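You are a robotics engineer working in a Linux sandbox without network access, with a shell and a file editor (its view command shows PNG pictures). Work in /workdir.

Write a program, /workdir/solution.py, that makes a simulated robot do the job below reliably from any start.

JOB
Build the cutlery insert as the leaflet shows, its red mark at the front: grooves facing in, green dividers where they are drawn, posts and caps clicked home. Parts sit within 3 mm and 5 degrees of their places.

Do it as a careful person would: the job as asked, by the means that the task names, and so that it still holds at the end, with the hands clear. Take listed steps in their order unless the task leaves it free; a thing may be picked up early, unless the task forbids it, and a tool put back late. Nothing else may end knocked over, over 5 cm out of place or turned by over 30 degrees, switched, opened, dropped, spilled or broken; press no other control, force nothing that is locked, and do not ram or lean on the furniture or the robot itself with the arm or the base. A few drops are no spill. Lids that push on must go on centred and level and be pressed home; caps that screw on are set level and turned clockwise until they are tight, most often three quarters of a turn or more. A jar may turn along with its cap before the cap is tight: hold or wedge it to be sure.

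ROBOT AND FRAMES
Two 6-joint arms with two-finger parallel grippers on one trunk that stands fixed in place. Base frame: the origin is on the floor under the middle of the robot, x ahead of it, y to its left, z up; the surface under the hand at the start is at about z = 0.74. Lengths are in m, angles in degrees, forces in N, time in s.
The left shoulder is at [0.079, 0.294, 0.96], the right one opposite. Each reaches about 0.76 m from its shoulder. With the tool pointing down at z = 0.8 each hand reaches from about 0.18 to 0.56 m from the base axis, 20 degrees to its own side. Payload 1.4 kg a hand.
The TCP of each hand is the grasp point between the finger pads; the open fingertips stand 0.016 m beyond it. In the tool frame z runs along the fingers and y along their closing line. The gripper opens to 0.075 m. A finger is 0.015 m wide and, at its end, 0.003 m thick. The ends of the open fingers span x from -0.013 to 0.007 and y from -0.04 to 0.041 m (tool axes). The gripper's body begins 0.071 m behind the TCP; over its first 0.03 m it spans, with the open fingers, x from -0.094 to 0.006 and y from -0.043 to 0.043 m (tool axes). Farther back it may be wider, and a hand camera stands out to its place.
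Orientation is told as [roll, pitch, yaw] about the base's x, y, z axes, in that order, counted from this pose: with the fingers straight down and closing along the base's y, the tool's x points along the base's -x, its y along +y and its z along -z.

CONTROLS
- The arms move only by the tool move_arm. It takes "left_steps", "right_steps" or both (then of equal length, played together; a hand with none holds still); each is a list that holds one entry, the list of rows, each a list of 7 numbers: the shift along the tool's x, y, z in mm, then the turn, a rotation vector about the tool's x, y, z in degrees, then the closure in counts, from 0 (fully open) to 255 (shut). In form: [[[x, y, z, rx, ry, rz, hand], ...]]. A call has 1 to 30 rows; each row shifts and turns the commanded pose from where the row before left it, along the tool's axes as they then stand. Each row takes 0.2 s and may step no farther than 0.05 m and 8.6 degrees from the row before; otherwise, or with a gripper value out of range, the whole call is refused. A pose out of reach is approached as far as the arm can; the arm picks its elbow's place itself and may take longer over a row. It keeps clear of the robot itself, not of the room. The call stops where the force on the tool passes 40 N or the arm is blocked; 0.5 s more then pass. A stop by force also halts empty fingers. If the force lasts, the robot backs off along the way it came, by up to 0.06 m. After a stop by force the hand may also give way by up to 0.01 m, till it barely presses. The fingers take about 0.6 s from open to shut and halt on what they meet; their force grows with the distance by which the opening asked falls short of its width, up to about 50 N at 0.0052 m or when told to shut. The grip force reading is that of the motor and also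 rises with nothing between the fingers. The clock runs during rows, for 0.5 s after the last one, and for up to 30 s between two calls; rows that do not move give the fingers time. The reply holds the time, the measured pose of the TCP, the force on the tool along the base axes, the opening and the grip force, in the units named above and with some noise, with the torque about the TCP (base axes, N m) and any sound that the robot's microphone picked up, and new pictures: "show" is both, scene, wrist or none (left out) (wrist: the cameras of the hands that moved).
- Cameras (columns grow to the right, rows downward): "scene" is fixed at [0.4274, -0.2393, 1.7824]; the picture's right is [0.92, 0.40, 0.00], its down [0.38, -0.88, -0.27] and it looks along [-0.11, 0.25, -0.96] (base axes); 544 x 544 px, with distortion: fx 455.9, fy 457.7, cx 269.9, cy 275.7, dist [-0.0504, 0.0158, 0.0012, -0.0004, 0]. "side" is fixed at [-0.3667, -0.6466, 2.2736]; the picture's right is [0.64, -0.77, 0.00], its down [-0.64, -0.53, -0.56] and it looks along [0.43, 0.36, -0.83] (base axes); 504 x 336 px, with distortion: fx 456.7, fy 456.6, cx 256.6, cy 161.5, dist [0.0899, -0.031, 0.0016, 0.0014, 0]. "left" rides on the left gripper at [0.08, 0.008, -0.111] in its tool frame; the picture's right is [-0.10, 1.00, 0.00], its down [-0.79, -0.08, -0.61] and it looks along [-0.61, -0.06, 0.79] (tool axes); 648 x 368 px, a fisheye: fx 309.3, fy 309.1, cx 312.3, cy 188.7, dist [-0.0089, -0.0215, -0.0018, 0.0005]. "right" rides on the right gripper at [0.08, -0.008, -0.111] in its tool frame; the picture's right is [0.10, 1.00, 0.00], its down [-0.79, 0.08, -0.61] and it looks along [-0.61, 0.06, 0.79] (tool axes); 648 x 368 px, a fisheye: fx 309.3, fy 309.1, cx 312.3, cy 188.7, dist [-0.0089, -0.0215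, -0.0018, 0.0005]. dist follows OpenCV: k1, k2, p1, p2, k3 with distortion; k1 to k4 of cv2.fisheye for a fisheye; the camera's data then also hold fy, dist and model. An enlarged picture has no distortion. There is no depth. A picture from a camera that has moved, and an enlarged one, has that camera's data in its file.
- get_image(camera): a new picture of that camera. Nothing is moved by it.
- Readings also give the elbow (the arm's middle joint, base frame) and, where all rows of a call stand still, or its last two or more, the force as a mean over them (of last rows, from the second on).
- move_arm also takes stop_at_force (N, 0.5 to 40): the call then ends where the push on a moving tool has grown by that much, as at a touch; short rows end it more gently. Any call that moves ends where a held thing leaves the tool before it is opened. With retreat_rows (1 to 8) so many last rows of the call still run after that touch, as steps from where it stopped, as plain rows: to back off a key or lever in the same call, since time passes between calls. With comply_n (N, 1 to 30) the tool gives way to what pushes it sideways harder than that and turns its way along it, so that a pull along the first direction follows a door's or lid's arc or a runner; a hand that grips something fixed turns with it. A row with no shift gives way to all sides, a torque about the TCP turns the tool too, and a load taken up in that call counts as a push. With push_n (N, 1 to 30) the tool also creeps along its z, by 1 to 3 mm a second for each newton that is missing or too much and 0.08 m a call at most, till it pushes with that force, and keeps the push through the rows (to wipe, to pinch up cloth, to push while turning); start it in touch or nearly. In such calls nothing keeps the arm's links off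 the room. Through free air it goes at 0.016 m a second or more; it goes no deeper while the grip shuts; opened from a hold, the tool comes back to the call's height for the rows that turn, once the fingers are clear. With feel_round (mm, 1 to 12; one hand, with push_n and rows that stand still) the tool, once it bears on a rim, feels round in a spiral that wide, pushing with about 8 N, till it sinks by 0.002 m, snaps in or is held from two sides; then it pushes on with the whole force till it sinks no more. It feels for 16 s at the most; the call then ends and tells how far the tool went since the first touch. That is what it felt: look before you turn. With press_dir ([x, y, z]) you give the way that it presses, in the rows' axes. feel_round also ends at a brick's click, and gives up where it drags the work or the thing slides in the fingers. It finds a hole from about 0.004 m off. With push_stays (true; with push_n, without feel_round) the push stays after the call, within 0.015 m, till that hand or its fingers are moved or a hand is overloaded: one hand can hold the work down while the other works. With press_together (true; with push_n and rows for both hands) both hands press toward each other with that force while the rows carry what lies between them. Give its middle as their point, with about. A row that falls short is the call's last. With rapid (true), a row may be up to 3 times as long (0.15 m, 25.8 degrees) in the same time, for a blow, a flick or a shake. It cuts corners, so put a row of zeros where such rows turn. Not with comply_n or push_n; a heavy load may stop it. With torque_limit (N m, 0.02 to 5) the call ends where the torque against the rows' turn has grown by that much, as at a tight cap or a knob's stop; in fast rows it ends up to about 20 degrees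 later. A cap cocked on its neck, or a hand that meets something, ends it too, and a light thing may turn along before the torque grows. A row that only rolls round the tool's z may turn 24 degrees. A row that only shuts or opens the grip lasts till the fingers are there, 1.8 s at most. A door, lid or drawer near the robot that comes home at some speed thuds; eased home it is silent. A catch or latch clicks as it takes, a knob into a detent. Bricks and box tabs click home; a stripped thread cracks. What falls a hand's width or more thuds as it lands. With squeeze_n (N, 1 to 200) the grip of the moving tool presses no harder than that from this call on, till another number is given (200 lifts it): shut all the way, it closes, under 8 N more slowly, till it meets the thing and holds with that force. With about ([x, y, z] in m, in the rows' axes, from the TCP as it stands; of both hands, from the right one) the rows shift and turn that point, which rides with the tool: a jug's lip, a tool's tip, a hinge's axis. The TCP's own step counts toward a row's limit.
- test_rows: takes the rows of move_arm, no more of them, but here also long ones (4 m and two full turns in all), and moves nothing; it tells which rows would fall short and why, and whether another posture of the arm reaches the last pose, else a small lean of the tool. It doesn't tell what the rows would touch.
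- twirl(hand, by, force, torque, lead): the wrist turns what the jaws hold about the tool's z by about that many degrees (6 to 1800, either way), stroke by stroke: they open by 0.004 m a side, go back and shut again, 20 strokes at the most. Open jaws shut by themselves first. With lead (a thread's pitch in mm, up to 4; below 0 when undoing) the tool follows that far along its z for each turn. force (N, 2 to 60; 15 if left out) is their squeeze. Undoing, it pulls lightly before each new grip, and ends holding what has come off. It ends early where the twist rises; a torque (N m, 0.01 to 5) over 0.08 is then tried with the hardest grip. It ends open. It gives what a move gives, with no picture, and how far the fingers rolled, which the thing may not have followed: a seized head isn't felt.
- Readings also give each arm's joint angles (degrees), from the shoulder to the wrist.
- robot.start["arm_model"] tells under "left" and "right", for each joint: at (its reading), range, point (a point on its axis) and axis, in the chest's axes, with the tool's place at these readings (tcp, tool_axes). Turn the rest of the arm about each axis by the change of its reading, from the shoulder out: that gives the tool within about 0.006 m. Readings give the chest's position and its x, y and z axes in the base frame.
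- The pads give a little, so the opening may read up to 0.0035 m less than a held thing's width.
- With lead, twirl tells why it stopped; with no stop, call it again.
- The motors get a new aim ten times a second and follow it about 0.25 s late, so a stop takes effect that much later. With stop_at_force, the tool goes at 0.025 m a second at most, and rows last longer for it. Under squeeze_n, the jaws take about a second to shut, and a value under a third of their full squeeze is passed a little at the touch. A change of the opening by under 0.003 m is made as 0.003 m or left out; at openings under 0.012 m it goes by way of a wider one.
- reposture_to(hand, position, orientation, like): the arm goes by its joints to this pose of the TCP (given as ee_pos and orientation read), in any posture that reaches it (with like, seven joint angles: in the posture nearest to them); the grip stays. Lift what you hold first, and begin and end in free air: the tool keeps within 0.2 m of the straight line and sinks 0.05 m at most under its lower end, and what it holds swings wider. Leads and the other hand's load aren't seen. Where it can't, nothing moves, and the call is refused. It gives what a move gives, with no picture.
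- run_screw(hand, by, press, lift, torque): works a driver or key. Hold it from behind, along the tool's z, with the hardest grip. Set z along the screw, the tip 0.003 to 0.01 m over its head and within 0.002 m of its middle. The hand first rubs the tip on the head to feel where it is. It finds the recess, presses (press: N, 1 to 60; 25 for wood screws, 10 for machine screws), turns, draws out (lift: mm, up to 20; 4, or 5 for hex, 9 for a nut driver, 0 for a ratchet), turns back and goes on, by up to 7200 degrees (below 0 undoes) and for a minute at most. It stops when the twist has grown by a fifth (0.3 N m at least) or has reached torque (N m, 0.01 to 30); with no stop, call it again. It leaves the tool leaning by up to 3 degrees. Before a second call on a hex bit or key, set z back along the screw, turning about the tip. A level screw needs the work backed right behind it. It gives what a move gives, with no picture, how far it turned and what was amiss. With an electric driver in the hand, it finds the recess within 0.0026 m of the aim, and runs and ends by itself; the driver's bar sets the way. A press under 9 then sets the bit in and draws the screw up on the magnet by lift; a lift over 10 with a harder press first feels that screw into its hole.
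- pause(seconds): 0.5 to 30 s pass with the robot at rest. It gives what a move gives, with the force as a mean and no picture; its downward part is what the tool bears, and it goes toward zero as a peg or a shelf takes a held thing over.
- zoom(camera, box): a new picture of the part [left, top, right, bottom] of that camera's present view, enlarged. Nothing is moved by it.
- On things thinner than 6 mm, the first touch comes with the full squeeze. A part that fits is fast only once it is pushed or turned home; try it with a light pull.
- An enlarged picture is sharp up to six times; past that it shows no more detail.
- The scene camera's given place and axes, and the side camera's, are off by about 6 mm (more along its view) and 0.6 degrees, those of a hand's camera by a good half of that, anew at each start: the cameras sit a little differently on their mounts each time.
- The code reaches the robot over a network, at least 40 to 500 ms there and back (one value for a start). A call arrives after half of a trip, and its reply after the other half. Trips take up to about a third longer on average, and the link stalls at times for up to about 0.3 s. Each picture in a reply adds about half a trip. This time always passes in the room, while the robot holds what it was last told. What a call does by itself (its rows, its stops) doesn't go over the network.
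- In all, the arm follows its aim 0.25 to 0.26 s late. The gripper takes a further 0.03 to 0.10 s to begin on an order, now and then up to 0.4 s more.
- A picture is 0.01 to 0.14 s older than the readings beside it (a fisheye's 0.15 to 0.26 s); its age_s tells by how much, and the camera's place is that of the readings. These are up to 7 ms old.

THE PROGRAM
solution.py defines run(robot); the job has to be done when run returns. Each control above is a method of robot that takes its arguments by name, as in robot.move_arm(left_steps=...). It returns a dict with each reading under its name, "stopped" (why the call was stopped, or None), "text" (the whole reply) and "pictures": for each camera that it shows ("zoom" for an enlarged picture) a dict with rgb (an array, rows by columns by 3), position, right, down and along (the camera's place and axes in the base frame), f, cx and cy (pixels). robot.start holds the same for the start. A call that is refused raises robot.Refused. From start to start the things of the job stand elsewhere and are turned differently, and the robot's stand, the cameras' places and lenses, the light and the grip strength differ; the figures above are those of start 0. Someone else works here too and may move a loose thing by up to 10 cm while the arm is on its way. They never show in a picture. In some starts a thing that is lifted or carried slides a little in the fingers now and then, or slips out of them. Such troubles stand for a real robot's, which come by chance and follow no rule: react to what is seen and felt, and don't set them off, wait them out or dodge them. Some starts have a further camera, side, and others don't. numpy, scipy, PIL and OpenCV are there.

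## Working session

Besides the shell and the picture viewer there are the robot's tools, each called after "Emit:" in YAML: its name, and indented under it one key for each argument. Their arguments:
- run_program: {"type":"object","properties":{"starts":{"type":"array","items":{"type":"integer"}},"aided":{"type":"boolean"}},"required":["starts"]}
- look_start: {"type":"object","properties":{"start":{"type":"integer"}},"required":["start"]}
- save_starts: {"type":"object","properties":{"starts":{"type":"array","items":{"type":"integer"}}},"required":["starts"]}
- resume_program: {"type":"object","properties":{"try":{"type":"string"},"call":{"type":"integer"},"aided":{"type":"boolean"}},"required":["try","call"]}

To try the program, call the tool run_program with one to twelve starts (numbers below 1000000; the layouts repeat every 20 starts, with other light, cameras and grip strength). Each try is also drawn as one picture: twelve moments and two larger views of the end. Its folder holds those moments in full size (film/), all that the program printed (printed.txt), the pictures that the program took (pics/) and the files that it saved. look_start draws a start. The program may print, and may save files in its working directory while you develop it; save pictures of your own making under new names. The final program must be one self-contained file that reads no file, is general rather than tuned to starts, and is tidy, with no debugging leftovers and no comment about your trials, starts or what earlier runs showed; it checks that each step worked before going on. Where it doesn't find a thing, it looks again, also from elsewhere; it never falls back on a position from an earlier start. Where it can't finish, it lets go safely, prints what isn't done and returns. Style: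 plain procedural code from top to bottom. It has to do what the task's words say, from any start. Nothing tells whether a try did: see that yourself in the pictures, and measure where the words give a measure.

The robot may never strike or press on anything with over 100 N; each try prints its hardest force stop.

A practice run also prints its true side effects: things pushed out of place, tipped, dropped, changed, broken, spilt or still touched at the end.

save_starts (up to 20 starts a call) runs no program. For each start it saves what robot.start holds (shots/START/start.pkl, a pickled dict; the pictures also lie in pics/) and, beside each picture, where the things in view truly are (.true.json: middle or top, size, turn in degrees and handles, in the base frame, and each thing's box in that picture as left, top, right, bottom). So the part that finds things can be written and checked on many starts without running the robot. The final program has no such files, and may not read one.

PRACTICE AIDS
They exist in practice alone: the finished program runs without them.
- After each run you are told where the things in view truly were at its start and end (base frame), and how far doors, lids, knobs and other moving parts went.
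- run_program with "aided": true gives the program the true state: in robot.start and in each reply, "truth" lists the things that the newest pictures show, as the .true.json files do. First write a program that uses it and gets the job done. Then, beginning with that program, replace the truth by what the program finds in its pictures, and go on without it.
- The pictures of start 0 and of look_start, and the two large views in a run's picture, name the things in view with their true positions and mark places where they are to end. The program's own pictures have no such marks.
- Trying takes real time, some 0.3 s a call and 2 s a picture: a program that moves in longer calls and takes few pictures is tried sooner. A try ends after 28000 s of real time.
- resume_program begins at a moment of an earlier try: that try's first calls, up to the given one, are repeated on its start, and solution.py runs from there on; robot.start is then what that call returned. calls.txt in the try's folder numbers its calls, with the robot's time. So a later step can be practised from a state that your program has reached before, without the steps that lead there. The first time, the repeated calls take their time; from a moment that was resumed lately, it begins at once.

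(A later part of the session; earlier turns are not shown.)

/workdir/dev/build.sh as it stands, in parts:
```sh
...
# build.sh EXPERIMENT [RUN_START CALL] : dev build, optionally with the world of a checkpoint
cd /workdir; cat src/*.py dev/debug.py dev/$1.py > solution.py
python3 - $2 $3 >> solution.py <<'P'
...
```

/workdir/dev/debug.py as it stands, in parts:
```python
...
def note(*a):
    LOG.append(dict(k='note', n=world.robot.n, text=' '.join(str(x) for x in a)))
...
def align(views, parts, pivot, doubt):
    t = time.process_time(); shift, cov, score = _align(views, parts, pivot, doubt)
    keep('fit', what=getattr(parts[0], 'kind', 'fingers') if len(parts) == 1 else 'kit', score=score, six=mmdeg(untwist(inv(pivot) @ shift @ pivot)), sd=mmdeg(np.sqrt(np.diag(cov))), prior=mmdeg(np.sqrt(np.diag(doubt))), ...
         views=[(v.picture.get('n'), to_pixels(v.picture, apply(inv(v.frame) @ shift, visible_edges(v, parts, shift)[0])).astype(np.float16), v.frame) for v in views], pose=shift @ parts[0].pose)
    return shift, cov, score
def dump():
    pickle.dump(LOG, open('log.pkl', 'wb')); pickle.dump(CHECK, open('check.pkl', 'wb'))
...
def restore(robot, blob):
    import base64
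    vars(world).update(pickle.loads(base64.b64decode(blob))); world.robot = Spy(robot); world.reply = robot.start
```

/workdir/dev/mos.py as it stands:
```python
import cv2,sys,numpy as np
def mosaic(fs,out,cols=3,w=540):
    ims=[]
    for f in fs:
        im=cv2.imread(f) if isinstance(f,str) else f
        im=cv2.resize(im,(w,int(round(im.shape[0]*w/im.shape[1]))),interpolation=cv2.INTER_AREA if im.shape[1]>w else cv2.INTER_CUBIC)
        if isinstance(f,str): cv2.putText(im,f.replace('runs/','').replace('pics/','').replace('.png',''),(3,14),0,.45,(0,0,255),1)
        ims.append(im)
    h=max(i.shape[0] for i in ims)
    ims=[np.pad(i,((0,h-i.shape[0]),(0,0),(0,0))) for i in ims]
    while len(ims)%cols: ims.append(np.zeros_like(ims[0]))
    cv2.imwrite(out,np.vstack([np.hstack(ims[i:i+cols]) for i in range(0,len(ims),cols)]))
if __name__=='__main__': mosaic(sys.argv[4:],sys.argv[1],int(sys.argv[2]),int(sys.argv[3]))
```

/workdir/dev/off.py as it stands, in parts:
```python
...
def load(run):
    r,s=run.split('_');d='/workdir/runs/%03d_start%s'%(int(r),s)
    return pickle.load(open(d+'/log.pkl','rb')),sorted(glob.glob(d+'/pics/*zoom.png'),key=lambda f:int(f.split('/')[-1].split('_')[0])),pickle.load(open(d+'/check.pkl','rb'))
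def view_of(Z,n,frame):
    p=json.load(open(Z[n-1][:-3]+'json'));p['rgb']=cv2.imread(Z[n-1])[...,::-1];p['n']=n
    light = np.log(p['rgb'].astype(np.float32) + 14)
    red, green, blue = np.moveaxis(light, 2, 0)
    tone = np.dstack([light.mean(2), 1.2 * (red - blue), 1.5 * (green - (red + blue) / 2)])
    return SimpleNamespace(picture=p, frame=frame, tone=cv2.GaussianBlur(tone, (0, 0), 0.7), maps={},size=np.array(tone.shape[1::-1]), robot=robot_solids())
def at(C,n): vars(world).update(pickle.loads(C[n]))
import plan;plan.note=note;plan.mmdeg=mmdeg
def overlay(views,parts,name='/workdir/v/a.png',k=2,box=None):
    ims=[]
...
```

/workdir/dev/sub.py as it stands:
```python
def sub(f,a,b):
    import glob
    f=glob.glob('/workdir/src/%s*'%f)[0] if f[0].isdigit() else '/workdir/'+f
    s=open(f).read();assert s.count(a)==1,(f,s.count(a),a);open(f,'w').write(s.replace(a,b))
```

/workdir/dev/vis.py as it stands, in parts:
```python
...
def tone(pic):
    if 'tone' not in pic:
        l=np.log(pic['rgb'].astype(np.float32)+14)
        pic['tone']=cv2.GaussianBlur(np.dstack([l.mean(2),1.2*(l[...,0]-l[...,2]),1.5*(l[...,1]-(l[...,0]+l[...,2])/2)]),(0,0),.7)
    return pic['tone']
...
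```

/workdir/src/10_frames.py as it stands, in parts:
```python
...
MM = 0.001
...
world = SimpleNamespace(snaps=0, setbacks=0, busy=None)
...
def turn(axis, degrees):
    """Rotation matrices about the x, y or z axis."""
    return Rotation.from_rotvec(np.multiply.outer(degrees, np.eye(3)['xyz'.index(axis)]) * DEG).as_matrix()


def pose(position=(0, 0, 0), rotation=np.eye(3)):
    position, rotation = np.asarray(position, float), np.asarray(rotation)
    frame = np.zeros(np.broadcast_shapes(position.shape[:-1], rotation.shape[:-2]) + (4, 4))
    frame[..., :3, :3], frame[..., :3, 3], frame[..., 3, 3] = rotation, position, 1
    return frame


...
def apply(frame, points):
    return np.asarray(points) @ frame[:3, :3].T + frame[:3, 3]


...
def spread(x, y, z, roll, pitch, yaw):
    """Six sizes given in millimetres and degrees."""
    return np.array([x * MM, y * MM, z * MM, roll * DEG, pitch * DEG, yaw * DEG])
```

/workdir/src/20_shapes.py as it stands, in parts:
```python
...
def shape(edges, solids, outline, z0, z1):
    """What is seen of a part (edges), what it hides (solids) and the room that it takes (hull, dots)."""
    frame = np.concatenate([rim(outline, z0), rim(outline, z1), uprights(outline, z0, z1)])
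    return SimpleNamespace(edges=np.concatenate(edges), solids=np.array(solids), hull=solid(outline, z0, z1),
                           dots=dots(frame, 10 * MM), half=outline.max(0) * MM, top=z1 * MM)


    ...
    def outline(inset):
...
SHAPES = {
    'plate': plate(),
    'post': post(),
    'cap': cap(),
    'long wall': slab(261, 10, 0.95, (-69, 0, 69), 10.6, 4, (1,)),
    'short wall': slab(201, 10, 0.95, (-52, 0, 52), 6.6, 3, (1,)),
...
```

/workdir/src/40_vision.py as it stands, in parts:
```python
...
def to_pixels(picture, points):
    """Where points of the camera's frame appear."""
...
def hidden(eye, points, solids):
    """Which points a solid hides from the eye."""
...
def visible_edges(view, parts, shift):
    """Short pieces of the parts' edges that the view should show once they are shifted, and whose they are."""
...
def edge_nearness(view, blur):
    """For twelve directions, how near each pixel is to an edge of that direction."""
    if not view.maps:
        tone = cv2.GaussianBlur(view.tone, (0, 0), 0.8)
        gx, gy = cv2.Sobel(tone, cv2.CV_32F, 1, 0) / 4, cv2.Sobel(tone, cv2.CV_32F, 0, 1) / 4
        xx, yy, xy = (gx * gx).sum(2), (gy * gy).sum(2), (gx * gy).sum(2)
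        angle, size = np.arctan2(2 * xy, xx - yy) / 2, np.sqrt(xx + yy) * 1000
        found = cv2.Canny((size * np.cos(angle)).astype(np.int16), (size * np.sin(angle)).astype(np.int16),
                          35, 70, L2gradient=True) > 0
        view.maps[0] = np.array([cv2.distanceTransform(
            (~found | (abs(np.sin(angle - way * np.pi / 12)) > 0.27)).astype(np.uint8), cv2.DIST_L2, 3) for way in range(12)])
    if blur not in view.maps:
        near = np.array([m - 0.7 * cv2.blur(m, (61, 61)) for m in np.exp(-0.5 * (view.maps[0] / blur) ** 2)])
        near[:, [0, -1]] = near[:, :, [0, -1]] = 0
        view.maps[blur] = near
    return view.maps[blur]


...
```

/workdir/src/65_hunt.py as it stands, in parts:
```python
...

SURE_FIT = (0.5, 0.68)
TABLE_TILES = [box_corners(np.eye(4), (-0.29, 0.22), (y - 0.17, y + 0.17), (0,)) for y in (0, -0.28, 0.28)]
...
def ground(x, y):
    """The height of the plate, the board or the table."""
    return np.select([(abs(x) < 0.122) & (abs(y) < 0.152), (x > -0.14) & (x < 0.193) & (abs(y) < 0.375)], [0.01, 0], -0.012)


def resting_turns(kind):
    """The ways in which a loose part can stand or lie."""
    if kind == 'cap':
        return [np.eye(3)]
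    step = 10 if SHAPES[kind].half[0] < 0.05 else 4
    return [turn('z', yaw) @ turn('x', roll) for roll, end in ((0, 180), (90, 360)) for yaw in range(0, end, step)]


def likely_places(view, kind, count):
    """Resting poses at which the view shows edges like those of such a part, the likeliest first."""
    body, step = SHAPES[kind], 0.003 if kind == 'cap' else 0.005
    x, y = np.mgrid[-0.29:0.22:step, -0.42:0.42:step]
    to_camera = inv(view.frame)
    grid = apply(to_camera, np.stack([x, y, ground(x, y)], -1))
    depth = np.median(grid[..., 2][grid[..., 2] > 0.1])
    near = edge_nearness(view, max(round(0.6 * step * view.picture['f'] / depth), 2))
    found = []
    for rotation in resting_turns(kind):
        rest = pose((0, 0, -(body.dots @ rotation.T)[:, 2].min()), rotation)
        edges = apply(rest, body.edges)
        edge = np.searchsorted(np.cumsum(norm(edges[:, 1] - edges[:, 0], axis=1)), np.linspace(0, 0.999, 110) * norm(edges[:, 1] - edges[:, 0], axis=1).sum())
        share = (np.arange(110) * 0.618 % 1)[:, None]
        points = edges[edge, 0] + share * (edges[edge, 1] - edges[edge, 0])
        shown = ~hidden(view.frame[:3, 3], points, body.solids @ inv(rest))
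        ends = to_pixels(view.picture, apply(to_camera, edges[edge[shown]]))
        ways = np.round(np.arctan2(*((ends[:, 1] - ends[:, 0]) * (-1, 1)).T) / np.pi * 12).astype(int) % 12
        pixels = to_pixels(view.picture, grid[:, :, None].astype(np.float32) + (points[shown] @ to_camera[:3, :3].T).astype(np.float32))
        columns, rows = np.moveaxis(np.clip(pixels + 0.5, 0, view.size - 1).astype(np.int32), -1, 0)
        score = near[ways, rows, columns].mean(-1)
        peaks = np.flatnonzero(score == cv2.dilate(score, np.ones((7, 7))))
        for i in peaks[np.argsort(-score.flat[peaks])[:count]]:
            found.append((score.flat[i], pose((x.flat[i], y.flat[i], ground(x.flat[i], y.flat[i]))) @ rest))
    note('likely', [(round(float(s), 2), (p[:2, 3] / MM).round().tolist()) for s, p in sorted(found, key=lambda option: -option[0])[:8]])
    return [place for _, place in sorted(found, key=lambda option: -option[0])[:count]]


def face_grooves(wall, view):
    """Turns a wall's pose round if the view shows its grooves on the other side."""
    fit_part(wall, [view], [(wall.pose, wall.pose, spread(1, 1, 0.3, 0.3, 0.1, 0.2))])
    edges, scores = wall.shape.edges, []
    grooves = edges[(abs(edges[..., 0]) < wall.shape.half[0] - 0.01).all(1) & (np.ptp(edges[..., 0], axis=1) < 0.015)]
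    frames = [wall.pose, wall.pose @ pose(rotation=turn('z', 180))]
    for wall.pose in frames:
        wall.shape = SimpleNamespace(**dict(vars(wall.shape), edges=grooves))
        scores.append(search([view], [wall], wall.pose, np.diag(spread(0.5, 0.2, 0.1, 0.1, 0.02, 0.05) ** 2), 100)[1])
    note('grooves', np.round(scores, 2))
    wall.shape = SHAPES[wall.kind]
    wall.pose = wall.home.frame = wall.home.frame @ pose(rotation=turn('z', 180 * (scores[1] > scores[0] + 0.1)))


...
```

View /workdir/v/a.png

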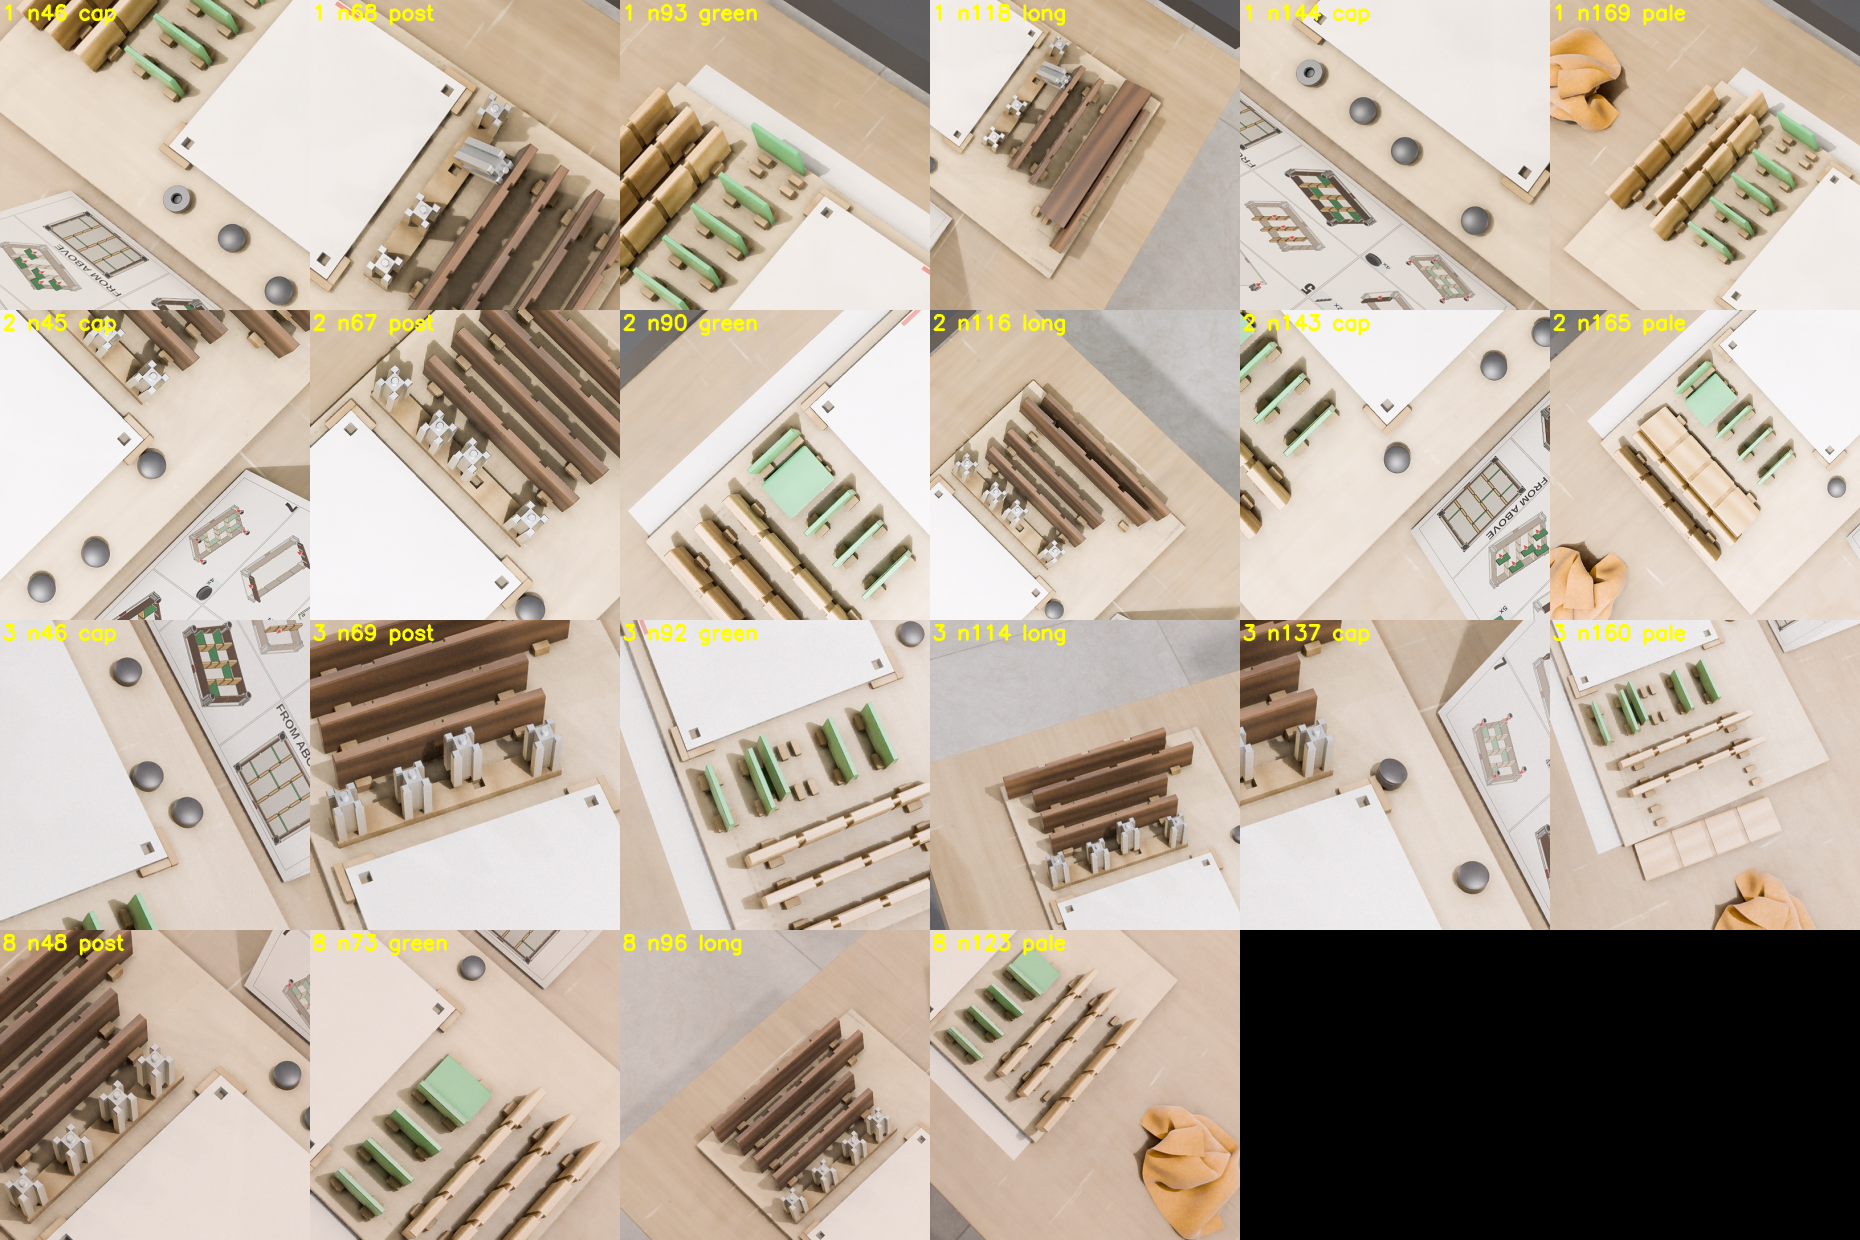

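```bash
cd /workdir; cp -r src /tmp/src_c6a
python3 - <<'E'
import sys;sys.path.insert(0,'dev')
from sub import sub
s=open('src/65_hunt.py').read()
a=s.index('def resting_turns');
s=s[:a]+'''def resting_turns(kind):
    """A coarse choice of the ways in which a loose part can stand, lean or lie."""
    if kind == 'cap':
        return [np.eye(3)] + [turn('z', yaw) @ turn('y', pitch) for yaw, pitch in product(range(0, 360, 45), (30, 60, 90))]
    if kind == 'post':
        return [turn('z', yaw) @ turn('y', pitch) @ turn('z', spin)
                for yaw, pitch, spin in product(range(0, 360, 15), (0, 25, 50, 70, 90), (0, 45))]
    step, pitches = (12, (0, -30, 30)) if kind == 'green divider' else (3, (0,))
    return [turn('z', yaw) @ turn('y', pitch) @ turn('x', roll)
            for yaw, pitch, roll in product(range(0, 180, step), pitches, np.arange(-90, 90, 22.5))]


def forget_known(view):
    """Makes the view blind to the edges of the parts whose places are known."""
    known = np.zeros(view.tone.shape[:2], np.uint8)
    pieces = to_pixels(view.picture, apply(inv(view.frame), visible_edges(view, world.parts, np.eye(4))[0]))
    cv2.polylines(known, np.round(pieces).astype(np.int32), False, 1, 3)
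    view.known, view.maps = known > 0, {}


def overlaps(part, frame):
    """Whether the part would reach deep into a known one."""
    points = apply(frame, part.shape.middle + 0.7 * (part.shape.dots - part.shape.middle))
    return min((apply(inv(one.pose), points) @ one.shape.hull[:, :3].T + one.shape.hull[:, 3]).max(1).min()
               for one in world.parts) < -2.5 * MM


def likely_places(view, part, near, count):
    """Resting poses round a point at which the view shows edges like those of the part, the likeliest first."""
    body, step = part.shape, 0.003 if part.kind == 'cap' else 0.005
    x, y = np.mgrid[-HUNT:HUNT:step, -HUNT:HUNT:step] + np.reshape(near[:2], (2, 1, 1))
    floor, to_camera = np.stack([x, y, ground(x, y)], -1).reshape(-1, 3), inv(view.frame)
    grid = apply(to_camera, floor).astype(np.float32)
    nearness = edge_nearness(view, max(round(0.6 * step * view.picture['f'] / np.median(grid[:, 2])), 2))
    lengths = np.cumsum(norm(body.edges[:, 1] - body.edges[:, 0], axis=1))
    edges = body.edges[np.searchsorted(lengths, np.linspace(0, 0.999, 130) * lengths[-1])]
    points = edges[:, 0] + (np.arange(130) * 0.618 % 1)[:, None] * (edges[:, 1] - edges[:, 0])
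    found = []
    for rotation in resting_turns(part.kind):
        rest = pose(-rotation @ body.middle * (1, 1, 0) - (0, 0, (body.dots @ rotation[2]).min()), rotation)
        middle = pose(floor.mean(0)) @ rest
        shown = ~hidden(apply(inv(middle), view.frame[:3, 3]), points, body.solids)
        ends = to_pixels(view.picture, apply(to_camera @ middle, edges[shown]))
        ways = np.round(np.arctan2(*((ends[:, 1] - ends[:, 0]) * (-1, 1)).T) / np.pi * 12).astype(int) % 12
        pixels = to_pixels(view.picture, grid[:, None] + (apply(rest, points[shown]) @ to_camera[:3, :3].T).astype(np.float32))
        columns, rows = np.moveaxis(np.clip(pixels + 0.5, 0, view.size - 1).astype(np.int32), -1, 0)
        score = nearness[ways, rows, columns].mean(-1).reshape(x.shape)
        peaks = np.flatnonzero(score == cv2.dilate(score, np.ones((5, 5))))
        found += [(score.flat[i], pose(floor[i]) @ rest) for i in peaks[np.argsort(-score.flat[peaks])[:4]]]
    places = []
    for _, frame in sorted(found, key=lambda option: -option[0]):
        alike = sum(norm(apply(frame, body.middle) - apply(place, body.middle)) < 0.012 for place in places)
        if len(places) < count and alike < 3 and not overlaps(part, frame):
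            places.append(frame)
    return places


def settle(part, views, frame, doubt):
    """The score and the pose of the part's best fit to the views near a pose."""
    for scale in (1, 0.3):
        part.pose = frame
        pivot = pose(apply(frame, part.shape.middle), frame[:3, :3])
        shift, _, score = align(views, [part], pivot, np.diag((doubt * scale) ** 2))
        frame = shift @ frame
    return (0 if overlaps(part, frame) else score), frame


def locate(part, views, near):
    """The score and the pose of the part's best fit to the views round a point."""
    for view in views:
        forget_known(view)
    sway = min(0.5 / part.shape.half[0], 12)
    fits = [(0, None)]
    for view in views:
        for frame in likely_places(view, part, near, 8):
            fits.append(settle(part, views, frame, spread(7, 7, 7, 12, sway, sway)))
    note([round(float(f[0]), 2) for f in fits[1:]])
    return max(fits, key=lambda fit: fit[0])


'''+s[s.index('def face_grooves'):]
s=s.replace('SURE_FIT =','HUNT = 0.11\nSURE_FIT =')
open('src/65_hunt.py','w').write(s)
sub('40',"maps={},\n","maps={}, known=False,\n")
sub('40',"""                          35, 70, L2gradient=True) > 0
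""","""                          35, 70, L2gradient=True) > 255 * view.known
""")
sub('20',"half=outline.max(0) * MM, top=z1 * MM)","half=outline.max(0) * MM, top=z1 * MM,\n                           middle=np.array((0, 0, (z0 + z1) / 2)) * MM)")
sub('dev/off.py',"maps={},","maps={},known=False,")
sub('dev/off.py',"def at(C,n): vars(world).update(pickle.loads(C[n]))","def at(C,n):\n    vars(world).update(pickle.loads(C[n]))\n    for p in world.parts: p.shape=SHAPES[p.kind]")
sub('dev/debug.py',"world.reply = robot.start","world.reply = robot.start\n    for p in world.parts: p.shape = SHAPES[p.kind]")
E
cat > dev/t8.py <<'E'
from off import *
import sys
ims=[];R={}
for run in sys.argv[1].split(','):
    L,Z,C=load(run)
    for e in L:
        if e['k']!='drop' or (len(sys.argv)>2 and e['kind'][:3] not in sys.argv[2]): continue
        at(C,e['check']);part=world.busy;world.parts=[p for p in world.parts if p is not part]
        views=[]
        for n,f,r in e['views']:
            v=view_of(Z,n,f);v.robot=r;views.append(v)
        t=time.time();sc,fr=locate(part,views,e['pose'][:3,3])
        part.pose=fr;print(run,e['check'],part.kind,round(sc,2),apply(fr,part.shape.middle)/MM,'up',fr[2,:3],round(time.time()-t))
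        R[run,e['check']]=fr
        c=apply(fr,part.shape.middle)
        for v in views[1:2]:
            overlay([v],[part],'/tmp/o%s.png'%run,k=1);im=cv2.imread('/tmp/o%s.png'%run)
            u=to_pixels(v.picture,apply(inv(v.frame),apply(fr,part.shape.dots)));m=(u.min(0)+u.max(0))/2;h=max(np.ptp(u,axis=0).max()/2+25,80)
            im=cv2.resize(cv2.getRectSubPix(im,(int(2*h),)*2,tuple(map(float,m))),(310,310),interpolation=cv2.INTER_AREA)
            cv2.putText(im,f"{run} {e['check']} {sc:.2f}",(4,16),0,.55,(0,255,255),2);cv2.imwrite(f"/tmp/dr_{run}_{e['check']:03d}.png",im)
    pickle.dump(R,open(f'/tmp/poses_{run}.pkl','wb'))
E
cd dev; export OMP_NUM_THREADS=1; (python3 t8.py 24_0,25_1 > /tmp/o1 2>&1 &  python3 t8.py 25_2,25_3 >/tmp/o2 2>&1; wait; python3 t8.py 25_8 >>/tmp/o2 2>&1); cat /tmp/o1 /tmp/o2 | tr -d ' ' | cut -c1-130; python3 mos.py ../v/a.png 6 310 /tmp/dr_*.png
```

```text
[0.88,0.88,0.87,0.38,0.41,0.39,0.28,0.42,0.88,0.88,0.88,0.88,0.42,0.42,0.37,0.41,0.87,0.88,0.6,0.6,0.2,0.25,0.24,0.16]
24_047cap0.88[147.5531.375.92]up[0.01-0.011.]7
[0.51,0.0,0.51,0.51,0.38,0.26,0.26,0.0,0.0,0.56,0.55,0.55,0.51,0.21,0.25,0.25,0.56,0.56,0.0,0.0,0.21,0.55,0.56,0.2]
24_074post0.56[-24.22154.5222.81]up[-1.-0.0.01]11
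[0.28,0.33,0.26,0.25,0.25,0.25,0.21,0.37,0.68,0.68,0.68,0.68,0.4,0.0,0.18,0.41,-0.0,0.3,0.17,0.24,0.18,0.31,0.0,0.24]
24_098greendivider0.68[-109.85-230.4524.44]up[-0.0.1.]14
[0.61,0.15,0.4,0.22,0.19,0.21,0.44,0.41,0.36,0.38,0.39,0.26,0.38,0.35,0.35,0.48,0.18,0.16,0.16,0.17,0.05,0.07,0.05,0.6]
24_0123longwall0.61[13.61362.124.54]up[0.0.1.]18
[0.84,0.8,0.84,0.56,0.55,0.0,0.55,0.62,0.84,0.84,0.83,0.48,0.44,0.49,0.4,0.33,0.84,0.84,0.83,0.63,0.71,0.48,0.42,0.41]
24_0151cap0.84[135.59-193.775.95]up[0.02-0.011.]6
[0.66,0.65,0.67,0.5,0.67,0.66,0.29,0.0,0.0,0.0,0.59,0.48,0.29,0.0,0.0,0.44,0.67,0.67,0.67,0.27,0.69,0.45,0.29,0.65]
24_0176paledivider0.69[-9.77-337.0725.14]up[-0.-0.86-0.52]18
[0.82,0.82,0.84,0.3,0.19,0.27,0.41,0.44,0.82,0.82,0.59,0.56,0.57,0.21,0.45,0.27,0.81,0.56,0.84,0.53,0.38,0.38,0.36,0.4]
25_146cap0.84[159.6-107.617.03]up[0.01-0.021.]6
[0.67,0.34,0.0,0.0,0.0,0.28,0.3,0.66,0.11,0.21,0.67,0.0,0.27,0.21,0.0,0.0,0.26,0.0,0.67,0.0,0.32,0.26,0.66,0.28]
25_168post0.67[-61.56211.4535.73]up[-0.73-0.0.68]11
[0.74,0.74,0.27,0.74,0.29,0.34,0.74,0.74,0.74,0.74,0.38,0.18,0.0,0.48,0.74,0.39,0.12,0.38,0.35,0.75,0.28,0.13,0.19,0.74]
25_193greendivider0.75[-131.51-222.0824.63]up[0.-0.1.]16
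[0.0,0.34,0.38,0.0,0.37,0.0,0.44,0.35,0.58,0.28,0.45,0.44,0.33,0.36,0.58,0.37,0.62,0.22,0.25,0.46,0.43,0.4,0.31,0.24]
25_1118longwall0.62[-2.95337.9928.23]up[-0.02-0.880.47]17
[0.84,0.84,0.84,0.18,0.12,0.33,0.34,0.16,0.84,0.84,0.82,0.82,0.67,0.32,0.32,0.31,0.84,0.33,0.84,0.35,0.32,0.85,0.82,0.32]
25_1144cap0.85[163.5324.796.24]up[0.-0.1.]5
[0.6,0.59,0.61,0.26,0.25,0.45,0.0,0.0,0.6,0.59,0.61,0.39,0.21,0.6,0.41,0.6,0.59,0.6,0.6,0.24,0.0,0.0,0.0,0.12]
25_1169paledivider0.61[-36.92-301.2824.85]up[0.-0.1.]16
[0.82,0.83,0.81,0.65,0.33,0.44,0.42,0.42,0.83,0.82,0.81,0.6,0.38,0.33,0.39,0.4,0.82,0.82,0.83,0.62,0.4,0.39,0.4,0.42]
25_245cap0.83[147.05139.786.16]up[-0.010.1.]7
[0.64,0.64,0.64,0.2,0.24,0.3,0.21,0.29,0.64,0.64,0.64,0.0,0.27,0.32,0.33,0.2,0.63,0.63,0.64,0.0,0.0,0.0,0.19,0.0]
25_267post0.64[-0.51193.5142.97]up[0.-0.1.]10
[0.77,0.76,0.76,0.76,0.76,0.76,0.76,0.3,0.1,0.19,0.32,0.33,0.35,0.19,0.32,0.24,0.76,0.76,0.7,0.76,0.76,0.76,0.28,0.02]
25_290greendivider0.77[-68.81-216.5714.49]up[0.-1.-0.04]14
[0.47,0.0,0.0,0.46,0.31,0.46,0.51,0.41,0.51,0.51,0.42,0.41,0.45,0.51,0.35,0.0,0.43,0.39,0.38,0.36,0.39,0.34,0.41,0.46]
25_2116longwall0.51[14.23329.637.06]up[0.-0.1.]18
[0.82,0.8,0.83,0.38,0.38,0.37,0.37,0.35,0.83,0.83,0.8,0.81,0.31,0.51,0.35,0.49,0.82,0.83,0.62,0.39,0.38,0.39,0.41,0.59]
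25_2143cap0.83[155.03-168.215.7]up[0.010.011.]6
[0.62,0.65,0.62,0.65,0.38,0.56,0.43,0.43,0.62,0.56,0.39,0.62,0.56,0.39,0.56,0.39,0.56,0.56,0.64,0.0,0.45,0.07,0.0,0.0]
25_2165paledivider0.65[-2.7-294.5222.]up[0.01-0.85-0.52]17
[0.78,0.83,0.78,0.31,0.35,0.46,0.29,0.49,0.78,0.46,0.46,0.4,0.6,0.6,0.39,0.22,0.78,0.83,0.79,0.6,0.42,0.43,0.51,0.45]
25_346cap0.83[140.78-73.056.01]up[0.020.1.]6
[0.65,0.65,0.65,0.12,0.0,0.64,0.0,0.0,0.65,0.65,0.65,0.0,0.2,0.29,0.15,0.0,0.65,0.65,0.0,0.0,0.18,0.65,0.0,0.17]
25_369post0.65[8.37203.4742.63]up[0.-0.1.]11
[0.36,0.31,0.32,0.34,0.35,0.7,0.31,0.3,0.16,0.13,0.26,0.16,0.09,0.16,0.0,0.32,0.02,0.05,0.14,0.0,0.08,-0.0,0.02,0.51]
25_392greendivider0.7[-46.34-203.2723.76]up[-0.010.011.]15
[0.2,0.2,0.19,0.17,0.59,0.44,0.46,0.33,0.38,0.59,0.49,0.37,0.48,0.37,0.45,0.59,0.27,0.18,0.2,0.33,0.34,0.35,0.36,0.59]
25_3114longwall0.59[-4.14351.5736.12]up[-0.0.1.]17
[0.77,0.77,0.75,0.48,0.34,0.35,0.22,0.22,0.38,0.46,0.32,0.44,0.76,0.43,0.76,0.76,0.77,0.77,0.16,0.42,0.26,0.49,0.25,0.2]
25_3137cap0.77[144.39154.879.58]up[0.2-0.240.95]5
[0.73,0.74,0.74,0.54,0.73,0.54,0.56,0.56,0.73,0.73,0.56,0.74,0.54,0.73,0.55,0.73,0.73,0.56,0.73,0.74,0.55,0.55,0.54,0.58]
25_3160paledivider0.74[-21.08-415.51-6.87]up[-0.1.-0.02]15
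[0.69,0.69,0.68,0.2,0.25,0.0,0.16,0.0,0.68,0.68,0.68,0.68,0.21,0.23,0.19,0.17,0.21,0.68,0.68,0.2,0.25,0.24,0.26,0.68]
25_848post0.69[68.84189.943.17]up[0.0.1.]11
[0.66,0.81,0.8,0.35,0.34,0.28,0.33,0.28,0.23,0.24,0.27,0.23,0.22,0.82,0.25,0.14,0.32,0.19,0.27,0.0,0.41,0.13,0.37,0.25]
25_873greendivider0.82[49.71-214.1320.38]up[-0.-0.950.31]14
[0.57,0.57,0.57,0.41,0.47,0.57,0.0,0.38,0.57,0.4,0.4,0.43,0.44,0.4,0.42,0.4,0.26,0.38,0.39,0.4,0.57,0.34,0.34,0.57]
25_896longwall0.57[20.2361.7524.62]up[0.0.011.]18
[0.67,0.53,0.67,0.53,0.41,0.67,0.53,0.67,0.52,0.67,0.66,0.67,0.53,0.36,0.37,0.67,0.67,0.53,0.67,0.41,0.66,0.41,0.35,0.67]
25_8123paledivider0.67[-18.11-370.7836.63]up[-0.-0.1.]17
```

```bash
cd /workdir && ls && wc -l src/*.py dev/*.py
```

```text
dev
pics
runs
shots
solution.py
src
start0
v
    71 src/10_frames.py
   162 src/20_shapes.py
   166 src/30_arm.py
   190 src/40_vision.py
   159 src/50_motion.py
   115 src/60_look.py
   190 src/65_hunt.py
   103 src/70_plan.py
   259 src/80_handle.py
    82 src/85_caps.py
   143 src/90_run.py
   106 dev/base.py
    11 dev/blk.py
    42 dev/debug.py
    12 dev/dr.py
    11 dev/e2.py
    26 dev/e3.py
    21 dev/e4.py
    11 dev/e5.py
    18 dev/e6.py
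    12 dev/e7.py
    55 dev/geo.py
     6 dev/j.py
    18 dev/k0.py
    48 dev/kin.py
    40 dev/kinlib.py
    20 dev/lf.py
    11 dev/lf2.py
    17 dev/m1.py
    14 dev/m10.py
    22 dev/m11.py
    12 dev/m12.py
    13 dev/m2.py
    36 dev/m3.py
    19 dev/m4.py
    11 dev/m5.py
    31 dev/m6.py
    28 dev/m7.py
    17 dev/m8.py
    13 dev/m9.py
    13 dev/mos.py
    27 dev/off.py
    30 dev/plan.py
    15 dev/plot.py
    27 dev/r1.py
    29 dev/show.py
    24 dev/st.py
     4 dev/sub.py
     6 dev/t1.py
    13 dev/t2.py
    15 dev/t3.py
    13 dev/t4.py
    14 dev/t5.py
    12 dev/t6.py
     5 dev/t7.py
    21 dev/t8.py
    12 dev/util.py
    99 dev/vis.py
    27 dev/x1.py
    26 dev/x2.py
    24 dev/x3.py
    13 dev/x4.py
    23 dev/x5.py
    15 dev/x6.py
    28 dev/x7.py
    30 dev/x8.py
  2906 total
```

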